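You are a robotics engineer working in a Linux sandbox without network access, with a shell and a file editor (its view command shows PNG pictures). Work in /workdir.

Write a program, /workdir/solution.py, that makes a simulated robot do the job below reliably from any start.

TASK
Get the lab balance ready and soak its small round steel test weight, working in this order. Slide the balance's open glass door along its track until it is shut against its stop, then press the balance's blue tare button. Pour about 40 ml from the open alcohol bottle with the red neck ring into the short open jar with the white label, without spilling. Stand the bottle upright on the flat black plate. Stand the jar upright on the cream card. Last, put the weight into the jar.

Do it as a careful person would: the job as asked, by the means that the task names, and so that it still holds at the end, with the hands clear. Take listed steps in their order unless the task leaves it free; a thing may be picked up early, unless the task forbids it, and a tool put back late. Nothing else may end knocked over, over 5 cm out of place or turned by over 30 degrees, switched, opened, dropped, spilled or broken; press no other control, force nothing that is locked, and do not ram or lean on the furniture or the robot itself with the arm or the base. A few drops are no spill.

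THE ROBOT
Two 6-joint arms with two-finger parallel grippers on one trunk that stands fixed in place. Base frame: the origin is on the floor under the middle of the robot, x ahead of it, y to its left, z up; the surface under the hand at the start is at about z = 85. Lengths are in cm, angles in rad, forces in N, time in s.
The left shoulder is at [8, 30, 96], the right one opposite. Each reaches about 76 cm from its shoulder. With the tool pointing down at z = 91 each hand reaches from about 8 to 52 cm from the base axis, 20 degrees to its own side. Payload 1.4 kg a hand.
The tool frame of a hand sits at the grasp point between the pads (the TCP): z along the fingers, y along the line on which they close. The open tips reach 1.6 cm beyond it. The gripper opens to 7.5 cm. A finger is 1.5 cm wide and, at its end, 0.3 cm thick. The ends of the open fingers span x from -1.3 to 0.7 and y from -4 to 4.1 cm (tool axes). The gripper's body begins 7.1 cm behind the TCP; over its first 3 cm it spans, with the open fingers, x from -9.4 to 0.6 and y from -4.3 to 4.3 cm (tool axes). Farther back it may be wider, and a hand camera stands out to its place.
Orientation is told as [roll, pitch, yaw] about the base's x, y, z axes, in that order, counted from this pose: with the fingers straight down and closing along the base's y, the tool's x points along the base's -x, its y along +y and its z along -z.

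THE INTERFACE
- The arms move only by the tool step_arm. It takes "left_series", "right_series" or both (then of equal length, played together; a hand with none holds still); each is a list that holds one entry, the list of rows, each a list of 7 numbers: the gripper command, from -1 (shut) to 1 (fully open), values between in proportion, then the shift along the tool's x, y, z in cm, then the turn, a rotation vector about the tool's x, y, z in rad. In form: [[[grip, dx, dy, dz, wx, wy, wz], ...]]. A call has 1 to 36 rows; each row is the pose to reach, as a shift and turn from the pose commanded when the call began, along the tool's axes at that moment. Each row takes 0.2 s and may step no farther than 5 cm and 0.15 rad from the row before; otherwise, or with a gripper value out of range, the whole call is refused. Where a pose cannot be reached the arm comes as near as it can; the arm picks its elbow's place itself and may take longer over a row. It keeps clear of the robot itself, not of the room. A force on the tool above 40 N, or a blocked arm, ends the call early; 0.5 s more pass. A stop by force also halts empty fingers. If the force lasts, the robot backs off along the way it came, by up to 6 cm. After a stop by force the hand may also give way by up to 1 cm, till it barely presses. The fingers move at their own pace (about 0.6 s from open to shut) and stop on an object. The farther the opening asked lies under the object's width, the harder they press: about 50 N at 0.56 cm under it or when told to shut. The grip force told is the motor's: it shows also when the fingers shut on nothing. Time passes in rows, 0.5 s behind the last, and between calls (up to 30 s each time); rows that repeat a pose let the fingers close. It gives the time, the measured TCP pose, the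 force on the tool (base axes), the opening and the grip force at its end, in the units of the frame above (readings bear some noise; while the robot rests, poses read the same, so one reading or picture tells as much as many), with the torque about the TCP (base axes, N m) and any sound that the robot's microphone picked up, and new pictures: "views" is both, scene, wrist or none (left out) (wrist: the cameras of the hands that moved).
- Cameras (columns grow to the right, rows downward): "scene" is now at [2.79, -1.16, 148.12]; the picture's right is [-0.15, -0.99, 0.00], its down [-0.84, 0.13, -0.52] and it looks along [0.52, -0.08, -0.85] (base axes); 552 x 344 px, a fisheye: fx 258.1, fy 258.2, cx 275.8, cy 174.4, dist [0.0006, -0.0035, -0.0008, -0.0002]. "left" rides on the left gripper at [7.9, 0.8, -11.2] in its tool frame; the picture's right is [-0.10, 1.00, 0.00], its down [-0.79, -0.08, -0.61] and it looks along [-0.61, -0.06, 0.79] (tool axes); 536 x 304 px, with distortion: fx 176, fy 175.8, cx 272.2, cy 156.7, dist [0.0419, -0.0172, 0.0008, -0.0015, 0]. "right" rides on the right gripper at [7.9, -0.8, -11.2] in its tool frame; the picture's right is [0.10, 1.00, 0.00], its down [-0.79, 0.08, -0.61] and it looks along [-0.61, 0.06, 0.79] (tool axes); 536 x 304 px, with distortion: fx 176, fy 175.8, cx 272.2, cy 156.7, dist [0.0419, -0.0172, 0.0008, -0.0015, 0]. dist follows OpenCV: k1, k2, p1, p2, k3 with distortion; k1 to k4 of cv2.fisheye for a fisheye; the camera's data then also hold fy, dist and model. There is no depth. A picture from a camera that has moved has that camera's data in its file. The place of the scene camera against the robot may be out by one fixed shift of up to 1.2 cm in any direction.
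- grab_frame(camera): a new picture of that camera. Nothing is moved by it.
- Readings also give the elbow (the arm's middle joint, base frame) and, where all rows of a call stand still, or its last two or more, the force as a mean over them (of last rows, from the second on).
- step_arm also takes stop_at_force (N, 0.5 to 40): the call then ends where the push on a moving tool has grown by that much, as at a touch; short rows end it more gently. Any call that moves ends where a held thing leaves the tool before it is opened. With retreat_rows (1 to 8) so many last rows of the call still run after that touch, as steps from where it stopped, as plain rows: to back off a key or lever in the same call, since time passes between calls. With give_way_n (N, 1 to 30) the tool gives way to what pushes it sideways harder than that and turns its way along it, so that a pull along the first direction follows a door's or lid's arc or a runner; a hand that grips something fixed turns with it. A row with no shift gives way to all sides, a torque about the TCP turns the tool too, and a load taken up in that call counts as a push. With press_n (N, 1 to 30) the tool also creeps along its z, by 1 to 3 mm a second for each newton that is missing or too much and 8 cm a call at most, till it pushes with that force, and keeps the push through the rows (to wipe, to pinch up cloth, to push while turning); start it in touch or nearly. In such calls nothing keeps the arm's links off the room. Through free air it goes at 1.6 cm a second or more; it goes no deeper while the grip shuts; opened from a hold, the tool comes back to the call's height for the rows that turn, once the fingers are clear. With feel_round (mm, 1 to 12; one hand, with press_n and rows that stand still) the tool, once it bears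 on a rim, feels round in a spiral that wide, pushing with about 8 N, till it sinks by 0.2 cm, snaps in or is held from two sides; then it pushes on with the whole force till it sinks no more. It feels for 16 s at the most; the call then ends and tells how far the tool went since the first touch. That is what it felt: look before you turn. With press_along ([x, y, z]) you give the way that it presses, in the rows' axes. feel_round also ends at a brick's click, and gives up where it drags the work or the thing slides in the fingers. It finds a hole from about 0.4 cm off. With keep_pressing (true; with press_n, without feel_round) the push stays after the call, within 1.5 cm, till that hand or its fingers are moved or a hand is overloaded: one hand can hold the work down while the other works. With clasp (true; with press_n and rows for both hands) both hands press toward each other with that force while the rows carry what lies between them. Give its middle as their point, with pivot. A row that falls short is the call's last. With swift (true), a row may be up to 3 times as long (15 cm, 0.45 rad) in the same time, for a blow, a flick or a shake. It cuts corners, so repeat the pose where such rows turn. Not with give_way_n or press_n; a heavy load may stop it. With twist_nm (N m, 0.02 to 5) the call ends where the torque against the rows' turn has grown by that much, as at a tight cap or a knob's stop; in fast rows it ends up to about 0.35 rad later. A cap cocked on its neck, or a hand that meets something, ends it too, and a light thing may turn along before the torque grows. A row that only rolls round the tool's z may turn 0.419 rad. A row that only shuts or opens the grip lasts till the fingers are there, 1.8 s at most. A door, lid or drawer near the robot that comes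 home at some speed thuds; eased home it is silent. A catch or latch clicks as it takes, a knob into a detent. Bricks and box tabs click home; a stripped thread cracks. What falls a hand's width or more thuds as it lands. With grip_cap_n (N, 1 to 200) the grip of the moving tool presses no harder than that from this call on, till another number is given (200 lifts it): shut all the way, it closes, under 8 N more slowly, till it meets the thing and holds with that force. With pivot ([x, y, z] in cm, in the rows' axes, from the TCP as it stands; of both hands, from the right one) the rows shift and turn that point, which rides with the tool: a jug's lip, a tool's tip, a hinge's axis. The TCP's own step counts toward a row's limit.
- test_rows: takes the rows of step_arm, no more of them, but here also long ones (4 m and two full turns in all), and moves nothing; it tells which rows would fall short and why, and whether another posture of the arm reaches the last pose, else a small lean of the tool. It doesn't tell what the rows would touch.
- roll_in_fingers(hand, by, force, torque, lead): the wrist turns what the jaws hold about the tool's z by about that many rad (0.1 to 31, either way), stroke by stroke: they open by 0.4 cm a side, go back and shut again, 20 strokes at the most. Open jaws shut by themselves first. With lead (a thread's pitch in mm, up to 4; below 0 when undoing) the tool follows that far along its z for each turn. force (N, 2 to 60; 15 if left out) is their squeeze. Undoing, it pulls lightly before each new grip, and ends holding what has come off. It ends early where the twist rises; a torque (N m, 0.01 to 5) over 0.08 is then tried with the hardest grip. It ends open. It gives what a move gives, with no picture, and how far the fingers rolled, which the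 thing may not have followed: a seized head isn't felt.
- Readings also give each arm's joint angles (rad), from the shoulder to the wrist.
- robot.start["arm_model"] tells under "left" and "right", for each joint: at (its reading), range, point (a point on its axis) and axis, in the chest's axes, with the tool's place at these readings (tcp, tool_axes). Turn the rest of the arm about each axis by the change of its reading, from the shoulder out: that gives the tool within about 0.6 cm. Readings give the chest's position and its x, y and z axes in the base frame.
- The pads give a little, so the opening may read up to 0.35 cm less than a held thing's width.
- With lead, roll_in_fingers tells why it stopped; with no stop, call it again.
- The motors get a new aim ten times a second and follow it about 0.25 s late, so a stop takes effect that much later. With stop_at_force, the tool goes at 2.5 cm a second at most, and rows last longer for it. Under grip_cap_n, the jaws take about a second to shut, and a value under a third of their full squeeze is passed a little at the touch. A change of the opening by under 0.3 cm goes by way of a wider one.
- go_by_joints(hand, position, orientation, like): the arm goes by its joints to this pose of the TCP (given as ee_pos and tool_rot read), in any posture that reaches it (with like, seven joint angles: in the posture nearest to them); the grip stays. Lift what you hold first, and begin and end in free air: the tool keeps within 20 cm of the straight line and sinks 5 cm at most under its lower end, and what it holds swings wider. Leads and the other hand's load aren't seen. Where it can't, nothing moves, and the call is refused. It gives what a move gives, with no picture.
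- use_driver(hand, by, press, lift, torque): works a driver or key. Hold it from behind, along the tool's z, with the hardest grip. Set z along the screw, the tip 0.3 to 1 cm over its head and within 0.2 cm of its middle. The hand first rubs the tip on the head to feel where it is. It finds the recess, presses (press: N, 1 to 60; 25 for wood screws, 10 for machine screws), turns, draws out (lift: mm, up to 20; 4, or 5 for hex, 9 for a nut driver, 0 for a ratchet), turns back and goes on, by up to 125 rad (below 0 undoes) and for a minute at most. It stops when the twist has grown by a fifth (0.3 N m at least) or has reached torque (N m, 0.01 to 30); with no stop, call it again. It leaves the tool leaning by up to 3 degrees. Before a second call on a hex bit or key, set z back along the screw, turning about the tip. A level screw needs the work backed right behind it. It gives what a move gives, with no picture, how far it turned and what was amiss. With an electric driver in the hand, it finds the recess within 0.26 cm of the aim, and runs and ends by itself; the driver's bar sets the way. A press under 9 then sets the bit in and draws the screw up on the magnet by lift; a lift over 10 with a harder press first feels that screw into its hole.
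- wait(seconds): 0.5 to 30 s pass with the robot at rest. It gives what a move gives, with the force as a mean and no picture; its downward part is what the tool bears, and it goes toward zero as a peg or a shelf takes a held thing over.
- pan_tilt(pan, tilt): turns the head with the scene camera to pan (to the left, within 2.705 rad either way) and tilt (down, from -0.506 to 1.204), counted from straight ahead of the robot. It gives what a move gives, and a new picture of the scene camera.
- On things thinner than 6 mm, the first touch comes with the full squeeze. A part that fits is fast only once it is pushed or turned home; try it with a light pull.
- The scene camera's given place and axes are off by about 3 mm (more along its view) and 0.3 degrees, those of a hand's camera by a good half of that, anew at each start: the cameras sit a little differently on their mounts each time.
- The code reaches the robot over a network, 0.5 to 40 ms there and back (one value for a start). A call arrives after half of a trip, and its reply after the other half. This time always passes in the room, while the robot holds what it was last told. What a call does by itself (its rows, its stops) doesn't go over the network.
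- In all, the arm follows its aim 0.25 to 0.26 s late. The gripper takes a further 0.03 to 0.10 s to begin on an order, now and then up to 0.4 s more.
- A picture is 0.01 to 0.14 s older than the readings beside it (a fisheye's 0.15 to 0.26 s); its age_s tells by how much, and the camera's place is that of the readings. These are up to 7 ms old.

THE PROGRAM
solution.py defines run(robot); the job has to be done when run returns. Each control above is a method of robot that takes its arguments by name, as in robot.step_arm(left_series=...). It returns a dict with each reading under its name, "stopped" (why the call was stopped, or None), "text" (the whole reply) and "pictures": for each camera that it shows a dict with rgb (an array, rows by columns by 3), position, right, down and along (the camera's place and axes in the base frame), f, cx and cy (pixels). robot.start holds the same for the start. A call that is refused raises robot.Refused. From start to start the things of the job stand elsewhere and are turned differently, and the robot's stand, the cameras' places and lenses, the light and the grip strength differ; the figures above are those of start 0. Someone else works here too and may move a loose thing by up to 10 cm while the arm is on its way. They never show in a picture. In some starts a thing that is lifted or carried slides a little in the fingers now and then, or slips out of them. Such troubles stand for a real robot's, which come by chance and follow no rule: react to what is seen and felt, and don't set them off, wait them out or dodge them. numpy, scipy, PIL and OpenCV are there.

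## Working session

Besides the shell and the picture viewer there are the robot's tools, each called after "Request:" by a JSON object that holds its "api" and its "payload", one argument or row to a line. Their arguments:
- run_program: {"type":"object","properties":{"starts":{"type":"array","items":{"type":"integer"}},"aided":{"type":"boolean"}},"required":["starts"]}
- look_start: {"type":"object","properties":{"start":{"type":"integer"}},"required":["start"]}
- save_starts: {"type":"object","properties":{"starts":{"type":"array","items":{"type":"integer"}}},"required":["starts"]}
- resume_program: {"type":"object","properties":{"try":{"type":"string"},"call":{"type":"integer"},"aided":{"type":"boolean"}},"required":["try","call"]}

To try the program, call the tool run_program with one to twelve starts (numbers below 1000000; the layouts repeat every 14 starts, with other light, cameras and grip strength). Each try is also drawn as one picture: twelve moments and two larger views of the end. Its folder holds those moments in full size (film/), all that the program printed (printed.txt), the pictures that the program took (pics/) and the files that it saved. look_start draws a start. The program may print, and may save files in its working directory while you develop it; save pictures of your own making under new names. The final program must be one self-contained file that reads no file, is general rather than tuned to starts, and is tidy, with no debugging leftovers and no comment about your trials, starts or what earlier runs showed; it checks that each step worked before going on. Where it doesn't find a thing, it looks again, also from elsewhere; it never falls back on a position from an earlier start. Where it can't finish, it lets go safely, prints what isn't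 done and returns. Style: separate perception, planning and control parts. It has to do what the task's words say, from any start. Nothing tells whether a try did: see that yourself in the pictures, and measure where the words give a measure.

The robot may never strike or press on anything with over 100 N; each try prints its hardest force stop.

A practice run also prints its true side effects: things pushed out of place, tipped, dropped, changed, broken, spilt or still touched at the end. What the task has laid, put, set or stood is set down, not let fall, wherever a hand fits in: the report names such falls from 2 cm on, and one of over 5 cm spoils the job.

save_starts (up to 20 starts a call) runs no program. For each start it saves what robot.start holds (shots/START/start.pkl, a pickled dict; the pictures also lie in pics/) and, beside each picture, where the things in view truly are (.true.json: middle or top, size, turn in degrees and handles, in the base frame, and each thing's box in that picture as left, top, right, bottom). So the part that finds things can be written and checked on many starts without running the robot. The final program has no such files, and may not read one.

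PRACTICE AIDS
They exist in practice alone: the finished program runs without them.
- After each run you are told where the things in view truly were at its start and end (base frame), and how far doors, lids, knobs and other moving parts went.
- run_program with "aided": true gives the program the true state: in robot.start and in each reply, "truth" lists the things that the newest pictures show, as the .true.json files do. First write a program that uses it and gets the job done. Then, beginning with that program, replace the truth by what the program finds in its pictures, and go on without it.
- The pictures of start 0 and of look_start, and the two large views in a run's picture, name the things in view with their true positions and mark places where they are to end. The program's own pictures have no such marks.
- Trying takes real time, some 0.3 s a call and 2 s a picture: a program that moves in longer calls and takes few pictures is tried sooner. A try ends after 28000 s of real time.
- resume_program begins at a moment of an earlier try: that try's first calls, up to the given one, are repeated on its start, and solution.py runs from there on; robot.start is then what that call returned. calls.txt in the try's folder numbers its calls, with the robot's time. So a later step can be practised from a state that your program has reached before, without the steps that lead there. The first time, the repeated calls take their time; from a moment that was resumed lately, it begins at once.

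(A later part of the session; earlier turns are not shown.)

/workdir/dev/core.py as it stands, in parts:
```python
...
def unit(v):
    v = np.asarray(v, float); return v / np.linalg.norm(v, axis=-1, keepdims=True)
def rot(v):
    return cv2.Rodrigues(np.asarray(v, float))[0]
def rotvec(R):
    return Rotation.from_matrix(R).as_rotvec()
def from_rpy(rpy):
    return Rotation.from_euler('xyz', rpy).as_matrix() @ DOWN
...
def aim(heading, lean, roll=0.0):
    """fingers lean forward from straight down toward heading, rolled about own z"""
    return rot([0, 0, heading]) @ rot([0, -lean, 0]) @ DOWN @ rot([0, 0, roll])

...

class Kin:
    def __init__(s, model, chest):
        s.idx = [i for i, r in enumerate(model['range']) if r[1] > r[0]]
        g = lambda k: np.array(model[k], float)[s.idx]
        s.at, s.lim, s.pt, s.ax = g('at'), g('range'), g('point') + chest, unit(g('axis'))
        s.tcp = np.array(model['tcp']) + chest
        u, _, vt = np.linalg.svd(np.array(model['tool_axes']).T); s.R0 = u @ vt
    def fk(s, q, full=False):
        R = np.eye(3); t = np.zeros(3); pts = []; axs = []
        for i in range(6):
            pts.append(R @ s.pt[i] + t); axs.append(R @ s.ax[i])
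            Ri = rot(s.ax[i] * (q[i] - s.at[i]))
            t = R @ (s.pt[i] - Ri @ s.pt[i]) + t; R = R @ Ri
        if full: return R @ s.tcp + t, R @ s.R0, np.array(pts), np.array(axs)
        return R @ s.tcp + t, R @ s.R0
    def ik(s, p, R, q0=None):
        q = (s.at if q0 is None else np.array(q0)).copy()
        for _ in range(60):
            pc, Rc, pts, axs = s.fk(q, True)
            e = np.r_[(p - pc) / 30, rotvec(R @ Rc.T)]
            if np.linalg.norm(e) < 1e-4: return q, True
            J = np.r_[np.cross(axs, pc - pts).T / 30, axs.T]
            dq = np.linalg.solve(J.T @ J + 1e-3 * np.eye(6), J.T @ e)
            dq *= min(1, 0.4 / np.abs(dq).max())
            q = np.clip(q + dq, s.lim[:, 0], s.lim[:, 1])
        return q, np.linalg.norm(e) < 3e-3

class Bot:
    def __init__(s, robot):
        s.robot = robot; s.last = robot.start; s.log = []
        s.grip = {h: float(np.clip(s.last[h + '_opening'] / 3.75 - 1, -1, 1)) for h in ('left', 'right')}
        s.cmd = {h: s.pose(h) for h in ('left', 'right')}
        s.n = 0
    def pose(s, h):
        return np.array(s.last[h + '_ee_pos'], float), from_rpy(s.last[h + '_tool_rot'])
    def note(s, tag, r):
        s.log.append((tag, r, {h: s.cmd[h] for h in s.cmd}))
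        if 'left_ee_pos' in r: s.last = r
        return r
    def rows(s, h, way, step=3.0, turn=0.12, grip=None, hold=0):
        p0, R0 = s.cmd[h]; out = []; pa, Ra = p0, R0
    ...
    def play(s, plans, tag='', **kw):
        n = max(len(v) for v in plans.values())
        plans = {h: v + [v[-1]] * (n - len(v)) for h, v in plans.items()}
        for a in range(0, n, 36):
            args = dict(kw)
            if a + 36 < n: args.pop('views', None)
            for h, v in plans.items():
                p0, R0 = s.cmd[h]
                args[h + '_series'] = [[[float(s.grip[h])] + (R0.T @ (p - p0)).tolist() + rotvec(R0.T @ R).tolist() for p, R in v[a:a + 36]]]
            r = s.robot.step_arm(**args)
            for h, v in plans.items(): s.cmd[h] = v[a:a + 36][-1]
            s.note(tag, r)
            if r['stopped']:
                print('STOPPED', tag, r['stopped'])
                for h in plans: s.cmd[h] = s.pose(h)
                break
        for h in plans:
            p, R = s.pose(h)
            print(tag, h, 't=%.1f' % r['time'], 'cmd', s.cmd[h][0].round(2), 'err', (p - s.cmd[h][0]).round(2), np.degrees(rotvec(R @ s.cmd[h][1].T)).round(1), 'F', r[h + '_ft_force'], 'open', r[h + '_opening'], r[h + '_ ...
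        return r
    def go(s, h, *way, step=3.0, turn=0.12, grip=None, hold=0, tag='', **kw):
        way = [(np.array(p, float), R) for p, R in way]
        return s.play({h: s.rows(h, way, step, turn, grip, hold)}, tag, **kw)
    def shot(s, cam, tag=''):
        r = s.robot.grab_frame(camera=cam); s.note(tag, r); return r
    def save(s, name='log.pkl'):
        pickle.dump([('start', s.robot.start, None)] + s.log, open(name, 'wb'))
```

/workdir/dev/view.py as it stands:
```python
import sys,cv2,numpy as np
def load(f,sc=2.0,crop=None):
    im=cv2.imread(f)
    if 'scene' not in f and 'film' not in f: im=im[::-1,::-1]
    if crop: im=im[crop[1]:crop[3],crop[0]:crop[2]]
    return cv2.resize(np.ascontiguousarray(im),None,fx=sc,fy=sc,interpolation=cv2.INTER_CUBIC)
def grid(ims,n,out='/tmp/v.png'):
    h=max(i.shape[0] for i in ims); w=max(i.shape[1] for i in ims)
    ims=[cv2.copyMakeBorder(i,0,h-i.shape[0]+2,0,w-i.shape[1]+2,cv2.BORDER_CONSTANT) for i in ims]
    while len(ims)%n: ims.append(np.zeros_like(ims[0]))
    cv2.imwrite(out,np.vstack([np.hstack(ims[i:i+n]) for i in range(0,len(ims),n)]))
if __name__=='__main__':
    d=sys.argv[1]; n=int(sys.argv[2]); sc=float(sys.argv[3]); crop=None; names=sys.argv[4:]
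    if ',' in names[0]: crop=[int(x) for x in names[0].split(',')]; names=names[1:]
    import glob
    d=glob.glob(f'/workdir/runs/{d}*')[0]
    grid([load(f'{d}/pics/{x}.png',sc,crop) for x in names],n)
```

View /tmp/v.png

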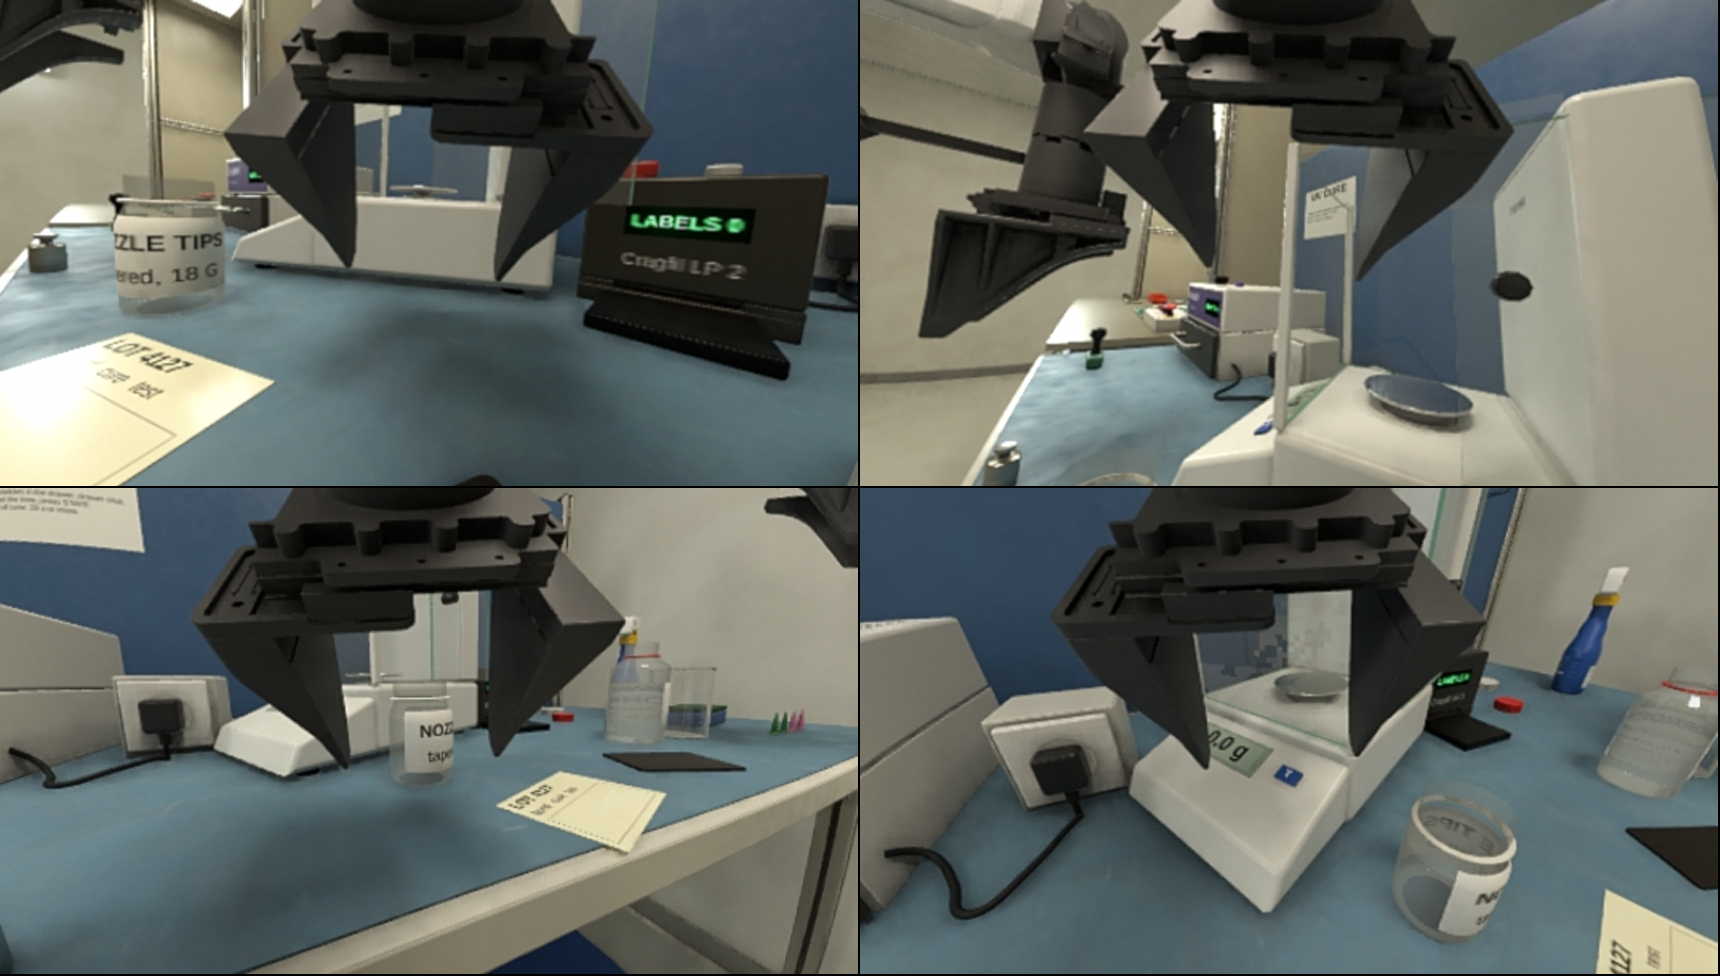

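```bash
cd /workdir/dev; python3 - <<'E'
s=open('core.py').read()
a=s.index('class Kin:'); b=s.index('class Bot:')
new='''class Kin:
    def __init__(s, model, chest):
        s.idx = [i for i, r in enumerate(model['range']) if r[1] > r[0]]
        g = lambda k: np.array(model[k], float)[s.idx]
        s.at, s.lim, s.pt, s.ax = g('at'), g('range'), g('point') + chest, unit(g('axis'))
        s.tcp = np.array(model['tcp']) + chest
        u, _, vt = np.linalg.svd(np.array(model['tool_axes']).T); s.R0 = u @ vt
        Z = np.array([0, 0, 1.0])
        s.base = s.pt[0]
        wrist = s.pt[5] + s.ax[5] * ((s.pt[4] - s.pt[5]) @ s.ax[5])
        s.wrist = s.R0.T @ (wrist - s.tcp)
        chain = np.array([s.pt[1], s.pt[2], s.pt[3], wrist])
        out = np.cross(s.ax[1], Z)
        flat = np.c_[(chain - s.base) @ out, chain[:, 2]]
        s.shoulder = flat[0]; links = np.diff(flat, axis=0)
        s.length = np.linalg.norm(links, axis=1)
        s.sign = np.array([s.ax[0] @ Z, -1, -1, -1, s.ax[4] @ np.cross(s.R0[:, 2], s.ax[1]), s.ax[5] @ s.R0[:, 2]]).round()
        s.zero = s.at - s.sign * s._angles(s.tcp, s.R0)[0]
    def _angles(s, p, R):
        w = p + R @ s.wrist
        d = w - s.base
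        az = np.arctan2(d[..., 1], d[..., 0]); c, n = np.cos(az), np.sin(az); o = np.zeros_like(az)
        out, side, up = np.stack([c, n, o], -1), np.stack([-n, c, o], -1), np.array([0, 0, 1.0])
        z = R[..., 2]
        swing = np.arcsin(np.clip((z * side).sum(-1), -1, 1))
        a4 = np.arctan2(z[..., 2], (z * out).sum(-1))
        r4 = np.hypot(d[..., 0], d[..., 1]) - s.length[2] * np.cos(a4); z4 = w[..., 2] - s.length[2] * np.sin(a4)
        dr, dz = r4 - s.shoulder[0], z4 - s.shoulder[1]; D = np.hypot(dr, dz)
        l1, l2 = s.length[:2]
        cb = (D * D - l1 * l1 - l2 * l2) / (2 * l1 * l2)
        bend = np.arccos(np.clip(cb, -1, 1))
        a2 = np.arctan2(dz, dr) + np.arctan2(l2 * np.sin(bend), l1 + l2 * np.cos(bend))
        k = np.cos(a4)[..., None] * up - np.sin(a4)[..., None] * out
        roll = np.arctan2((R[..., 1] * k).sum(-1), -(R[..., 0] * k).sum(-1))
        A = np.stack([az, a2, -bend, a4 - a2 + bend, swing, roll], -1)
        P = lambda r, h: np.stack([s.base[0] + r * c, s.base[1] + r * n, h + o], -1)
        chain = np.stack([P(s.shoulder[0], s.shoulder[1]), P(s.shoulder[0] + l1 * np.cos(a2), s.shoulder[1] + l1 * np.sin(a2)), P(r4, z4), w], -2)
        return A, chain, bend
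    def ik(s, p, R):
        A, chain, bend = s._angles(np.asarray(p, float), np.asarray(R, float))
        q = s.zero + s.sign * A
        margin = np.minimum(np.minimum(q - s.lim[:, 0], s.lim[:, 1] - q).min(-1), bend - 0.2)
        return q, margin, chain
    def fk(s, q, full=False):
        R = np.eye(3); t = np.zeros(3); pts = []; axs = []
        for i in range(6):
            pts.append(R @ s.pt[i] + t); axs.append(R @ s.ax[i])
            Ri = rot(s.ax[i] * (q[i] - s.at[i]))
            t = R @ (s.pt[i] - Ri @ s.pt[i]) + t; R = R @ Ri
        if full: return R @ s.tcp + t, R @ s.R0, np.array(pts), np.array(axs)
        return R @ s.tcp + t, R @ s.R0

'''
s=s[:a]+new+s[b:]
s=s.replace("        s.n = 0\n","        s.kin = {h: Kin(robot.start['arm_model'][h], np.array(robot.start['chest position'])) for h in ('left', 'right')}\n")
s=s.replace("        for a in range(0, n, 36):\n","""        for h, v in plans.items():
            m = s.kin[h].ik(np.array([x[0] for x in v]), np.array([x[1] for x in v]))[1]
            assert m.min() > 0.0, (tag, h, m.round(2))
        for a in range(0, n, 36):\n""")
s=s.replace("            if r['stopped']:","            if 'out of reach' in r['text']: print([l for l in r['text'].split('\\n') if 'out of reach' in l])\n            if r['stopped']:")
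open('core.py','w').write(s)
E
cat > t1.py <<'E'
from core import *
np.set_printoptions(precision=3,suppress=True,linewidth=200)
L=pickle.load(open('../runs/003_start0/log.pkl','rb')); st=L[0][1]
for h in ['left','right']:
    k=Kin(st['arm_model'][h],np.array(st['chest position']))
    print(k.wrist,k.length,k.sign,k.zero)
    for tag,r,c in L:
        if h+'_ee_pos' not in r: continue
        qm=np.array(r[h+'_joint angles'])[k.idx]
        p,R=np.array(r[h+'_ee_pos']),from_rpy(r[h+'_tool_rot'])
        q,m,ch=k.ik(p,R); pf,Rf=k.fk(qm)
        print(tag,(q-qm),m,pf-p,np.degrees(rotvec(Rf@R.T)),ch[1]-r[h+'_elbow'])
k=Kin(st['arm_model']['right'],np.array(st['chest position']))
for z in [87,91,95,100,105,110,115]:
    print('z',z,end=': ')
    for lean in [0,15,30,45,60,75,90]:
        rs=np.arange(15,85.)
        m=k.ik(np.c_[6+rs,rs*0-30,rs*0+z],np.tile(aim(0,np.radians(lean)),(len(rs),1,1)))[1]
        ok=rs[m>0.04]
        print(f'{lean}:({ok.min():.0f}-{ok.max():.0f})' if len(ok) else f'{lean}:-',end=' ')
    print()
E
python3 t1.py
```

```text
[ -4.395   0.005 -16.627] [26.4   25.229  7.402] [-1. -1. -1. -1.  1. -1.] [ 0.     1.571  0.24  -0.24   1.571  0.   ]
start [ 0.     0.002  0.    -0.001 -0.     0.   ] 0.493090108981022 [-0.01   0.017  0.062] [ 0.01  -0.037 -0.003] [-0.124  0.164 -0.078]
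park [-0.    -0.002  0.003 -0.002 -0.    -0.001] 0.010781062057734658 [ 0.011 -0.008 -0.003] [0.013 0.078 0.055] [-0.039  0.224  0.2  ]
pan [ 0.    -0.001  0.002 -0.001  0.002 -0.001] 0.010120184159432721 [ 0.021 -0.032  0.007] [-0.102  0.021  0.053] [-0.026  0.221  0.194]
bottle far [ 0.001 -0.002  0.003 -0.001  0.002 -0.001] 0.010331220737815672 [ 0.031 -0.018  0.007] [-0.102  0.021  0.111] [-0.037  0.228  0.199]
bottle near [ 0.    -0.002  0.003 -0.001  0.002  0.   ] 0.010330535516863915 [ 0.031 -0.018  0.007] [-0.102  0.021 -0.004] [-0.037  0.231  0.199]
knob [ 0.    -0.002  0.003 -0.001  0.002  0.   ] 0.010330961379635628 [ 0.031 -0.028  0.007] [-0.102  0.021 -0.004] [-0.037  0.234  0.199]
knob near [ 0.    -0.002  0.003 -0.001  0.002  0.   ] 0.010330961379635628 [ 0.031 -0.028  0.007] [-0.102  0.021 -0.004] [-0.037  0.234  0.199]
park [-0.    -0.002  0.004 -0.002  0.002 -0.   ] 0.010988861373584902 [ 0.041 -0.038  0.017] [-0.102  0.021 -0.004] [-0.051  0.238  0.206]
weight [ 0.     0.003 -0.    -0.003  0.001  0.003] 1.1533927283092138 [-0.031  0.018  0.085] [ 0.056 -0.043 -0.116] [ 0.034 -0.082  0.058]
weight above [-0.     0.001  0.    -0.001 -0.002 -0.   ] 0.3521876468851901 [-0.016  0.021  0.053] [ 0.08  -0.024  0.031] [-0.088 -0.099  0.23 ]
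jar [ 0.001  0.001 -0.001  0.     0.002  0.002] 0.8259072373499641 [0.006 0.03  0.012] [-0.006 -0.043 -0.093] [-0.088 -0.129 -0.287]
jar above [-0.    -0.002  0.003 -0.002  0.001  0.001] 0.031798563897268206 [ 0.005 -0.02   0.014] [-0.047  0.015 -0.075] [0.083 0.046 0.106]
button [-0.    -0.002  0.003 -0.002  0.     0.001] 0.14423872000299692 [-0.008 -0.017 -0.011] [ 0.018  0.048 -0.054] [ 0.115  0.074 -0.107]
wait [ 0.001 -0.003  0.008 -0.006 -0.    -0.   ] 0.1470024276820242 [-0.016  0.05   0.056] [0.018 0.048 0.06 ] [ 0.118  0.053 -0.106]
[ -4.401   0.002 -16.624] [26.399 25.22   7.403] [ 1. -1. -1. -1. -1.  1.] [-0.     1.571  0.24  -0.24   1.571 -0.   ]
start [-0.001  0.001 -0.     0.001 -0.    -0.   ] 0.49100733279641084 [0.022 0.018 0.025] [-0.008 -0.097  0.005] [-0.026 -0.016 -0.132]
park [-0.    -0.001  0.003 -0.002  0.001  0.   ] 0.012619875419081161 [0.024 0.014 0.047] [ 0.049 -0.038  0.005] [-0.03  -0.125  0.058]
pan [-0.001  0.     0.002 -0.002  0.001 -0.001] 0.012442550140495001 [-0.006  0.041  0.057] [ 0.049 -0.038  0.005] [ 0.001 -0.108  0.044]
bottle far [ 0.     0.001 -0.     0.002  0.002 -0.   ] 1.1053130976854695 [0.029 0.022 0.055] [ 0.139 -0.097  0.036] [ 0.21   0.111 -0.136]
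bottle near [-0.    -0.001  0.    -0.001  0.    -0.001] 0.8040900430912881 [-0.029  0.012 -0.047] [-0.025  0.092  0.005] [0.201 0.162 0.042]
knob [-0.    -0.     0.004 -0.002  0.001  0.001] 0.20594561597618066 [-0.019  0.034  0.129] [ 0.069 -0.124  0.096] [ 0.086 -0.104  0.108]
knob near [ 0.    -0.005  0.01  -0.008  0.    -0.   ] -0.11172566843840201 [-0.008 -0.039 -0.03 ] [-0.078  0.121 -0.012] [0.018 0.141 0.079]
park [-0.001 -0.003  0.006 -0.004 -0.001  0.001] 0.0154590430029371 [0.032 0.033 0.035] [-0.05   0.022  0.105] [ 0.006 -0.018 -0.343]
weight [ 0.001 -0.004  0.007 -0.004 -0.001  0.001] 0.01598343581818984 [ 0.04  -0.03   0.045] [-0.05   0.022 -0.01 ] [-0.    -0.022 -0.34 ]
weight above [-0.002 -0.003  0.004 -0.003 -0.001  0.   ] 0.015269041579435427 [-0.004  0.043 -0.013] [-0.06   0.136  0.105] [ 0.013  0.002 -0.346]
jar [-0.001 -0.003  0.004 -0.003 -0.001 -0.001] 0.015231696418100515 [ 0.004  0.01  -0.013] [-0.06   0.136 -0.01 ] [ 0.01  -0.011 -0.345]
jar above [-0.001 -0.003  0.003 -0.003 -0.001 -0.001] 0.015002586013470154 [-0.006  0.01  -0.013] [-0.06   0.136 -0.01 ] [ 0.023 -0.01  -0.35 ]
button [-0.001 -0.003  0.004 -0.004 -0.001 -0.001] 0.015527479402683175 [-0.006  0.02  -0.003] [-0.06   0.136 -0.01 ] [ 0.017 -0.014 -0.348]
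wait [-0.001 -0.003  0.004 -0.003 -0.001 -0.001] 0.015231696418100515 [ 0.004  0.01  -0.013] [-0.06   0.136 -0.01 ] [ 0.01  -0.011 -0.345]
z 87: 0:(15-46) 15:(15-52) 30:(15-59) 45:(15-65) 60:(28-71) 75:(34-75) 90:(52-77) 
z 91: 0:(15-44) 15:(15-51) 30:(15-58) 45:(15-64) 60:(18-70) 75:(32-75) 90:(47-77) 
z 95: 0:(15-40) 15:(15-49) 30:(15-56) 45:(15-63) 60:(17-69) 75:(22-74) 90:(35-77) 
z 100: 0:(15-33) 15:(15-46) 30:(15-53) 45:(15-61) 60:(15-67) 75:(20-73) 90:(31-76) 
z 105: 0:- 15:(15-40) 30:(15-50) 45:(15-58) 60:(15-65) 75:(16-71) 90:(23-75) 
z 110: 0:- 15:- 30:(15-45) 45:(15-54) 60:(15-62) 75:(15-69) 90:(19-73) 
z 115: 0:- 15:- 30:(25-34) 45:(15-49) 60:(15-58) 75:(15-66) 90:(17-71) 
```

```bash
cd /workdir/dev; cat > e2.py <<'E'
def run(robot):
    b = Bot(robot)
    try:
        D = np.radians
        A = np.array
        r = b.play({'left': b.rows('left', [(A([39.7, 30, 98.]), aim(0, 0.1)), (A([24, 40, 105.]), aim(0.5, D(45)))]),
                    'right': b.rows('right', [(A([39.7, -30, 98.]), aim(0, 0.1)), (A([24, -40, 105.]), aim(-0.5, D(45)))])}, 'park')
        r = b.note('pan', robot.pan_tilt(pan=0.0, tilt=0.85))
        b.go('right', ([45, -10, 106], aim(D(30), D(60))), ([60, 1.4, 105], aim(D(30), D(70))), tag='knob', views='wrist')
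        b.go('right', ([63.3, 3.3, 104.7], aim(D(30), D(70))), tag='knob near', views='both')
        b.go('left', ([32, 35, 100], aim(D(5), D(40))), ([40, 34.6, 89], aim(D(5), D(45))), tag='weight', views='wrist')
        b.go('left', ([43.1, 34.9, 87.5], aim(D(5), D(45))), tag='weight', views='wrist')
        b.go('left', ([43.1, 34.9, 88.5], aim(D(5), D(0))), tag='weight above', views='wrist')
        b.go('left', ([43.1, 34.9, 95], aim(D(5), D(10))), ([40, 28, 98], aim(D(-16), D(45))), ([44, 19, 90], aim(D(-16), D(50))), tag='jar', views='wrist')
        b.go('left', ([49.6, 17.3, 90], aim(D(-16), D(50))), tag='jar in', views='wrist')
        b.go('left', ([42, 19.5, 90], aim(D(-16), D(50))), ([30, 25, 100], aim(D(-16), D(50))), tag='jar out')
        b.go('right', ([50, -8, 105], aim(D(25), D(65))), ([42, -20, 104], aim(D(16), D(60))), ([46, -18.7, 92], aim(D(16), D(60))), tag='bottle far', views='wrist')
        b.go('right', ([51, -17.3, 92], aim(D(16), D(60))), tag='bottle near', views='both')
    finally:
        b.save()
E
cat core.py e2.py > ../solution.py
```

```text
(no output)
```

Request:
{"api": "run_program", "payload": {
  "starts": [0],
  "aided": true
}}

```text
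start 0: the program ran to its end; ended at 26 s after 12 calls; force stops 0; side effects: none; picture: runs/004_start0/film.png
truly, at the start (base frame, cm): lab balance side door middle [70.1, 0.9, 104.2], slid to 10.8 (shut 0.0, open 10.8); alcohol bottle middle [55.9, -15.9, 91.4], turned 14.0 degrees; nozzle tip jar middle [49.6, 17.3, 89.4], turned -38.0 degrees; black shim plate middle [48.3, -8.5, 85.1], turned -114.0 degrees; lot card middle [45.3, 6.9, 85.0], turned -70.0 degrees; test weight middle [43.1, 34.9, 86.8], turned 108.0 degrees; lab beaker middle [56.0, -25.0, 89.7], turned -90.0 degrees; nozzle tip middle [50.0, -46.0, 86.5], turned -90.0 degrees; sponge middle [61.0, -41.0, 86.6]; curing box cord middle [70.8, 44.4, 85.8]; lid middle [75.0, -25.0, 85.8], turned -90.0 degrees; curing box plug middle [75.8, 40.0, 90.2], turned -90.0 degrees; balance pan middle [73.6, 15.2, 94.3], turned -150.0 degrees; lab balance middle [72.3, 17.5, 100.5], turned -150.0 degrees; degreaser spray bottle middle [77.0, -47.0, 96.2], turned 110.0 degrees; pre-inked stamp middle [50.0, 70.0, 88.7], turned -90.0 degrees
truly, at the end (base frame, cm): lab balance side door middle [70.1, 0.9, 104.2], slid to 10.8 (shut 0.0, open 10.8); alcohol bottle middle [55.9, -15.9, 91.4], turned 14.0 degrees; nozzle tip jar middle [49.6, 17.3, 89.4], turned -38.0 degrees; black shim plate middle [48.3, -8.5, 85.1], turned -114.0 degrees; lot card middle [45.3, 6.9, 85.0], turned -70.0 degrees; lab beaker middle [56.0, -25.0, 89.7], turned -90.0 degrees; nozzle tip middle [50.0, -37.0, 86.5], turned -90.0 degrees; nozzle tip middle [50.0, -40.0, 86.5], turned -90.0 degrees; lid middle [75.0, -25.0, 85.8], turned -90.0 degrees; nozzle tip middle [50.0, -43.0, 86.5],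 turned -90.0 degrees; sponge middle [61.0, -41.0, 86.6]; nozzle tip middle [50.0, -46.0, 86.5], turned -90.0 degrees; label printer middle [81.3, -9.5, 90.5], turned -90.0 degrees; printer power switch middle [82.5, -5.5, 97.0], turned to 90.0 degrees (shut 0.0, open 90.0); lid middle [85.0, -33.0, 85.7], turned -90.0 degrees; lab balance middle [72.3, 17.5, 100.5], turned -150.0 degrees
truly, parts that move: lab balance side door slides from 0 (shut) to 108 (open) mm: 108 at the start, 108 to 108 on the way, 108 at the end; lab balance tare button slides from 0 (shut) to 2 (open) mm: -0 at the start, -0 to -0 on the way, -0 at the end; white print button slides from 0 (shut) to 4 (open) mm: -0 at the start, -0 to -0 on the way, -0 at the end; printer power switch turns from 0 (shut) to 90 (open) degrees: 90 at the start, 90 to 90 on the way, 90 at the end
park left t=3.1 cmd [ 24.  40. 105.] err [-0.03 -0.14  0.14] [-0.2  0.3 -0.1] F [0.0, -2.0, 0.4] open 7.49 0.0
park right t=3.1 cmd [ 24. -40. 105.] err [-0.06 -0.09 -0.03] [-0.3  0.2 -0.5] F [1.2, 2.4, 0.3] open 7.52 0.0
knob right t=8.8 cmd [ 60.    1.4 105. ] err [-0.24 -0.43  0.09] [-0.3  0.3 -0. ] F [-7.5, -5.1, -1.3] open 7.52 0.1
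knob near right t=9.8 cmd [ 63.3   3.3 104.7] err [ 0.01 -0.29  0.6 ] [ 0.3 -0.8  0.2] F [-11.9, -7.2, -3.7] open 7.52 0.0
weight left t=12.2 cmd [40.  34.6 89. ] err [0.12 0.1  0.4 ] [ 0.  -0.4 -0.1] F [-0.4, 1.2, 3.3] open 7.49 0.1
weight left t=13.1 cmd [43.1 34.9 87.5] err [-0.29  0.08  0.04] [-0.   0.3 -0. ] F [-2.0, -0.3, 3.1] open 7.49 0.1
weight above left t=15.0 cmd [43.1 34.9 88.5] err [-0.14  0.    0.25] [-0.2 -0.5  0.2] F [-7.6, 0.1, -2.2] open 7.49 0.0
jar left t=18.4 cmd [44. 19. 90.] err [0.09 0.01 0.43] [ 0.1 -0.3 -0.1] F [1.3, -0.6, 1.3] open 7.49 0.1
jar in left t=19.4 cmd [49.6 17.3 90. ] err [0.02 0.17 0.34] [-0.1 -0.8 -0.2] F [-0.6, -0.8, -0.2] open 7.49 0.0
jar out left t=21.7 cmd [ 30.  25. 100.] err [-0.08 -0.03 -0.44] [0.1 0.4 0.2] F [-0.6, -2.5, -3.7] open 7.49 0.0
bottle far right t=25.4 cmd [ 46.  -18.7  92. ] err [0.03 0.12 0.45] [ 0.1 -0.2 -0. ] F [-3.0, -1.8, 2.7] open 7.52 0.0
bottle near right t=26.4 cmd [ 51.  -17.3  92. ] err [-0.08  0.03  0.18] [ 0.1 -0.4 -0.1] F [-5.3, -1.2, 0.3] open 7.52 0.1
```

```bash
cd /workdir/dev; ls ../runs/004_start0/pics/*.png | xargs -n1 basename | tr '\n' ' '; python3 view.py 004 2 2.4 90,20,450,260 004_right 006_left 007_left 009_left 011_right 012_right
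```

```text
000_left.png 000_right.png 000_scene.png 002_scene.png 003_right.png 004_right.png 004_scene.png 005_left.png 006_left.png 007_left.png 009_left.png 010_left.png 013_right.png 014_right.png 014_scene.png [ WARN:0@0.087] global loadsave.cpp:275 findDecoder imread_('/workdir/runs/004_start0/pics/011_right.png'): can't open/read file: check file path/integrity
Traceback (most recent call last):
  File "/workdir/dev/view.py", line 17, in <module>
    grid([load(f'{d}/pics/{x}.png',sc,crop) for x in names],n)
          ~~~~^^^^^^^^^^^^^^^^^^^^^^^^^^^^^
  File "/workdir/dev/view.py", line 4, in load
    if 'scene' not in f and 'film' not in f: im=im[::-1,::-1]
                                                ~~^^^^^^^^^^^
TypeError: 'NoneType' object is not subscriptable
```

View /tmp/v.png

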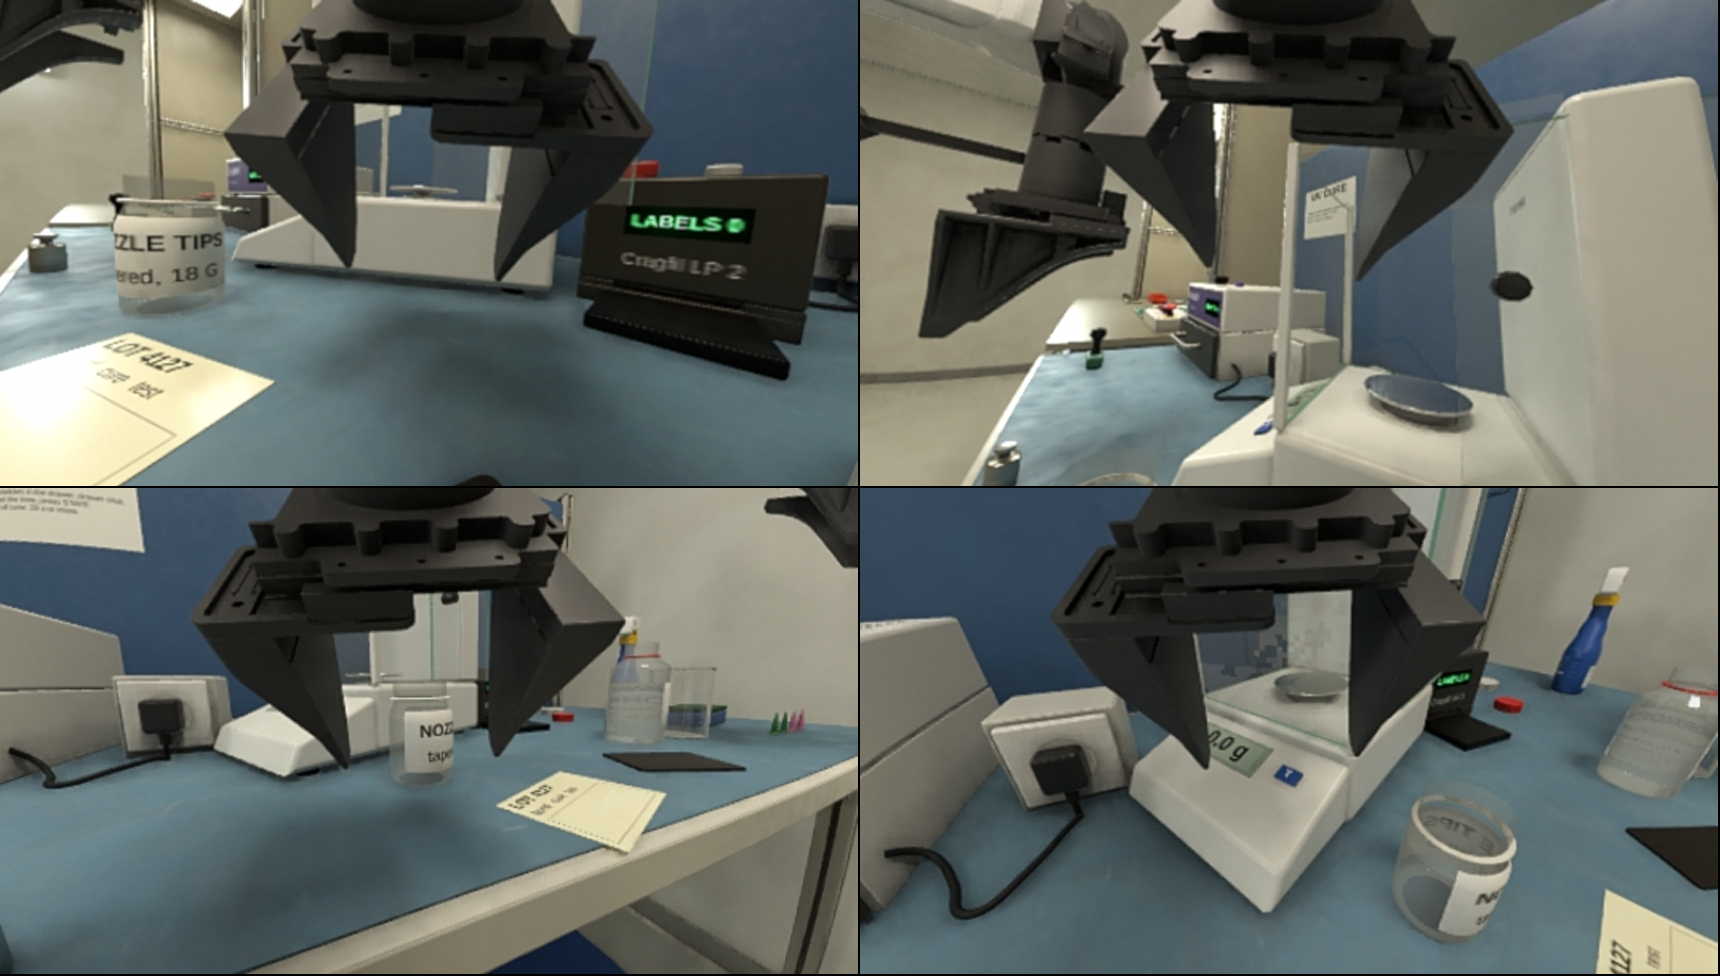

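```bash
cd /workdir/dev; python3 view.py 004 2 2.4 90,20,450,260 004_right 006_left 007_left 010_left 013_right 014_right
```

```text
(no output)
```

View /tmp/v.png

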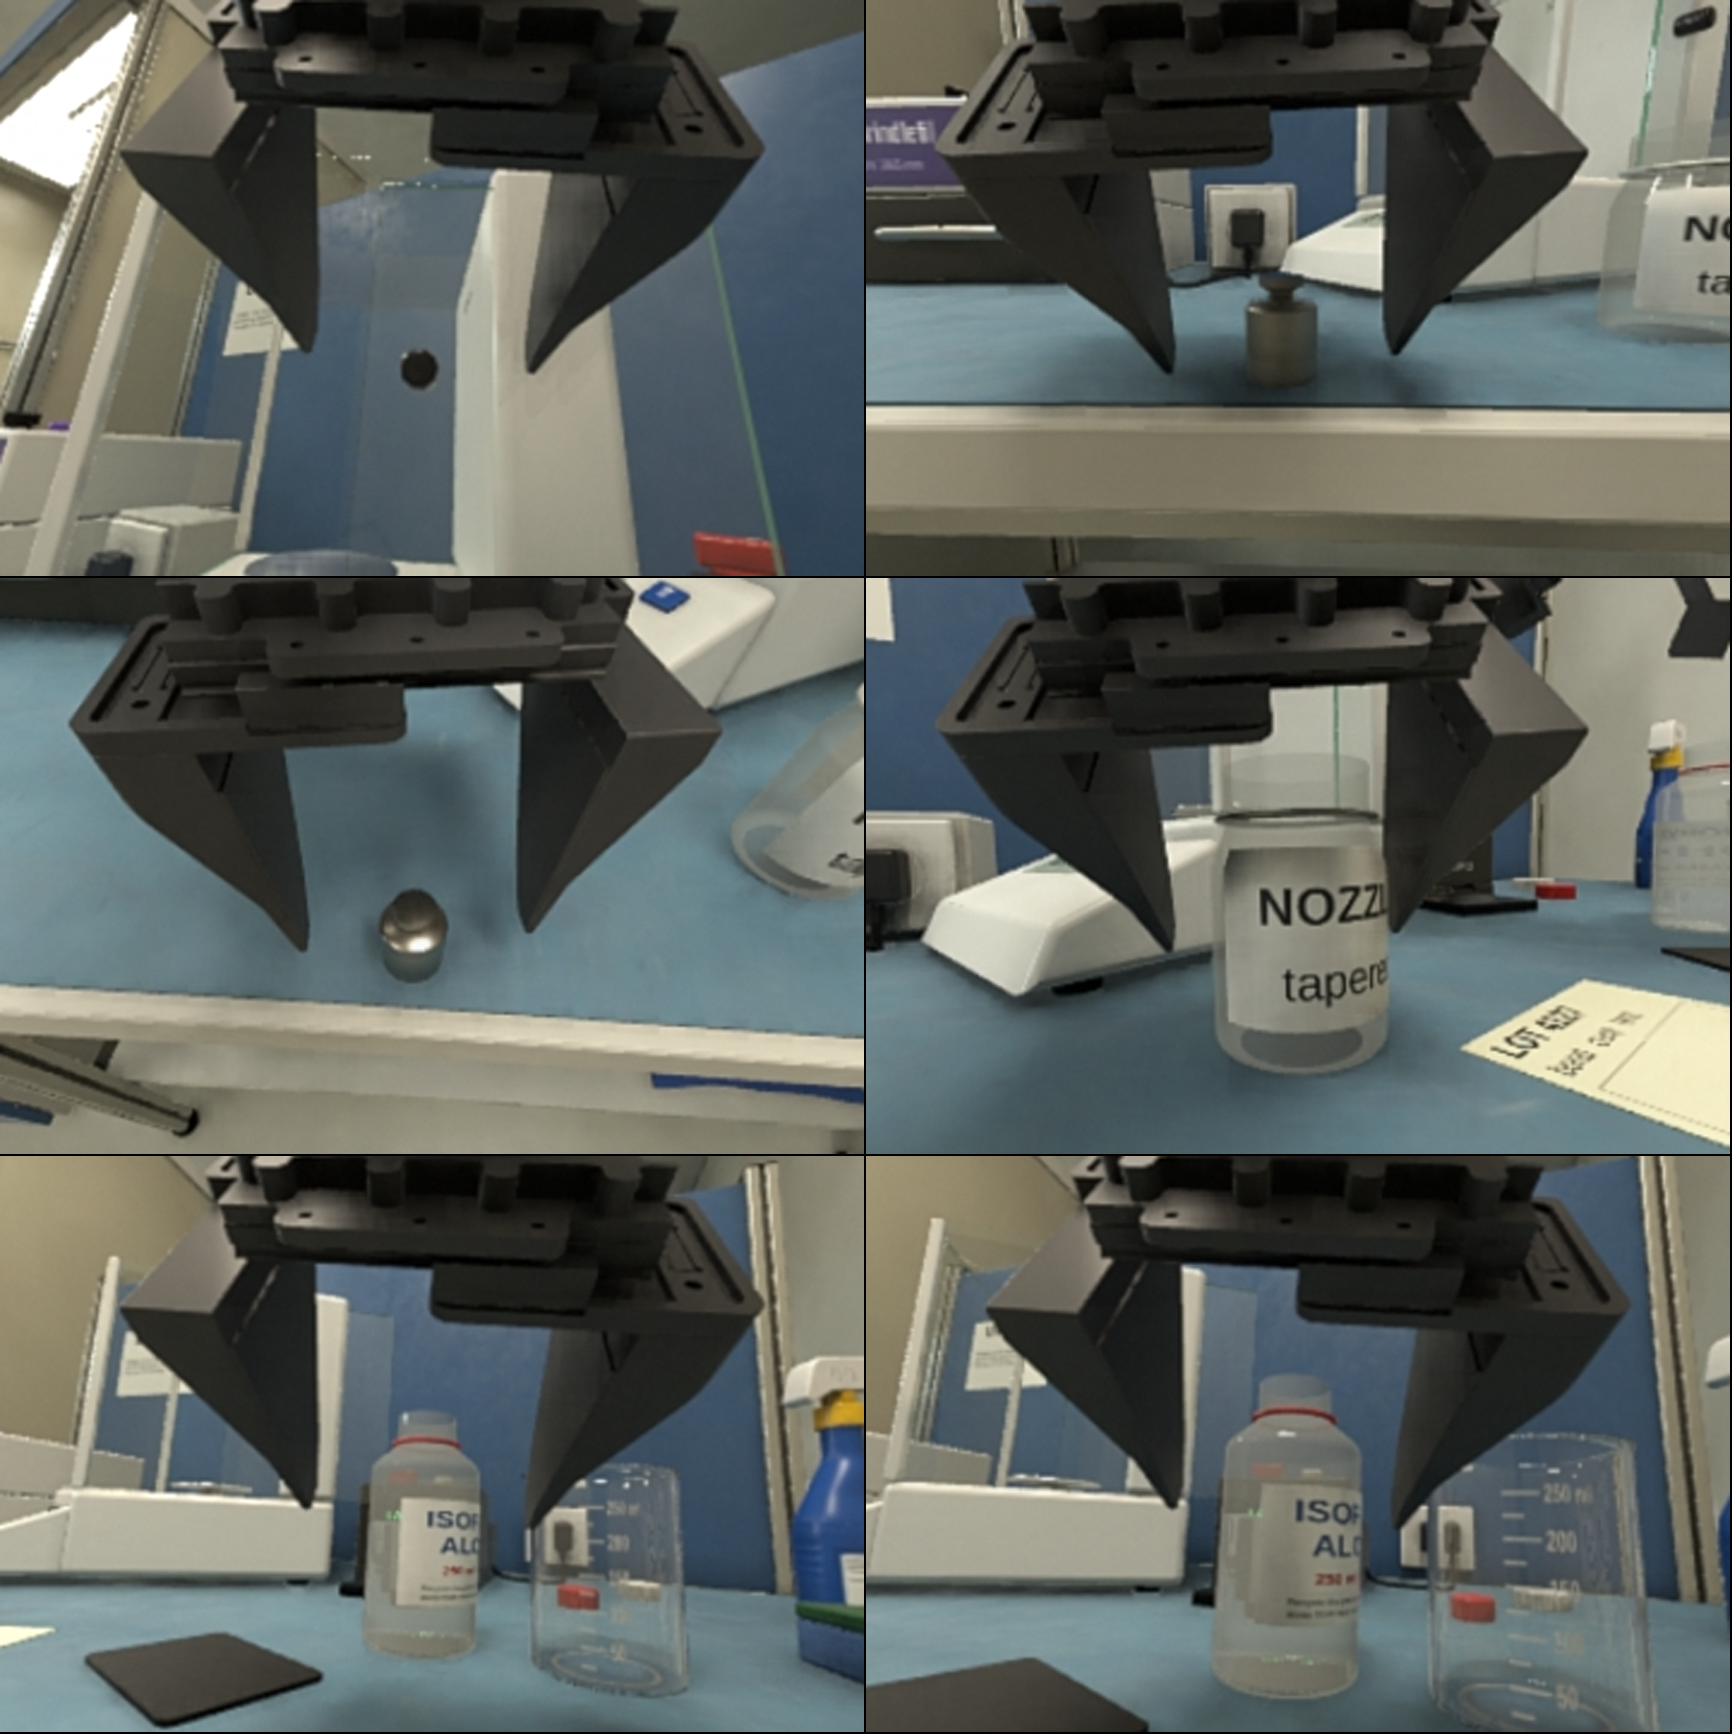

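```bash
cd /workdir/dev; cat > e3.py <<'E'
def truth(r, name):
    for t in r.get('truth', []):
        if t['name'] == name: return t
def run(robot):
    b = Bot(robot)
    try:
        D = np.radians
        A = np.array
        r = b.play({'left': b.rows('left', [(A([39.7, 30, 98.]), aim(0, 0.1)), (A([35, 28, 100.]), aim(-0.5, D(45)))]),
                    'right': b.rows('right', [(A([39.7, -30, 98.]), aim(0, 0.1)), (A([38, -22, 100.]), aim(D(16), D(55)))])}, 'park')
        r = b.note('pan', robot.pan_tilt(pan=0.1, tilt=0.85))
        b.go('left', ([41, 24, 95], aim(D(-45), D(45))), tag='observer', views='wrist')
        b.go('right', ([46, -18.7, 92], aim(D(16), D(60))), ([56.3, -15.8, 91.7], aim(D(16), D(60))), step=1.5, tag='bottle', views='wrist')
        r = b.go('right', b.cmd['right'], grip=-1, hold=5, tag='shut', views='both')
        print(truth(r, 'alcohol bottle'))
        p, R = b.pose('right')
        foot = R.T @ (A([55.9, -15.9, 85]) - p); ax = R.T @ A([0, 0, 1.])
        Rb = aim(D(16), D(60))
        r = b.go('right', ([56.3, -15.8, 99], Rb), step=1.0, tag='lift', views='both')
        print(truth(r, 'alcohol bottle'))
        head = D(35)
        h = A([np.cos(head), np.sin(head), 0]); u = A([-np.sin(head), np.cos(head), 0])
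        R1 = aim(head, D(60))
        lip_t = foot + 12.8 * ax + R1.T @ u * 1.6
        def pose(th):
            R = rot(-h * D(th)) @ R1
            lip = A([49.6, 17.3, 93.8 + 3.5]) - 0.7 * u + A([0, 0, 1.]) * max(0, 60 - th) * 0.1 - u * max(0, 60 - th) * 0.05
            return lip - R @ lip_t, R
        r = b.go('right', ([50, 0, 99], R1), pose(0), step=1.5, tag='over', views='both')
        last = 0
        for th in [30, 50, 58, 62, 65, 68, 71, 74, 77, 80, 60, 0]:
            way = [pose(t) for t in np.linspace(last, th, int(abs(th - last) / (3 if abs(th - last) > 10 else 1)) + 1)[1:]]
            r = b.go('right', *way, tag='tilt%d' % th, hold=8, views='both'); last = th
            print(truth(r, 'alcohol bottle'), truth(r, 'nozzle tip jar'), [l for l in r['text'].split('\n') if 'sound' in l or 'hear' in l])
            b.shot('left', 'obs%d' % th)
    finally:
        b.save()
E
cat core.py e3.py > ../solution.py
```

```text
(no output)
```

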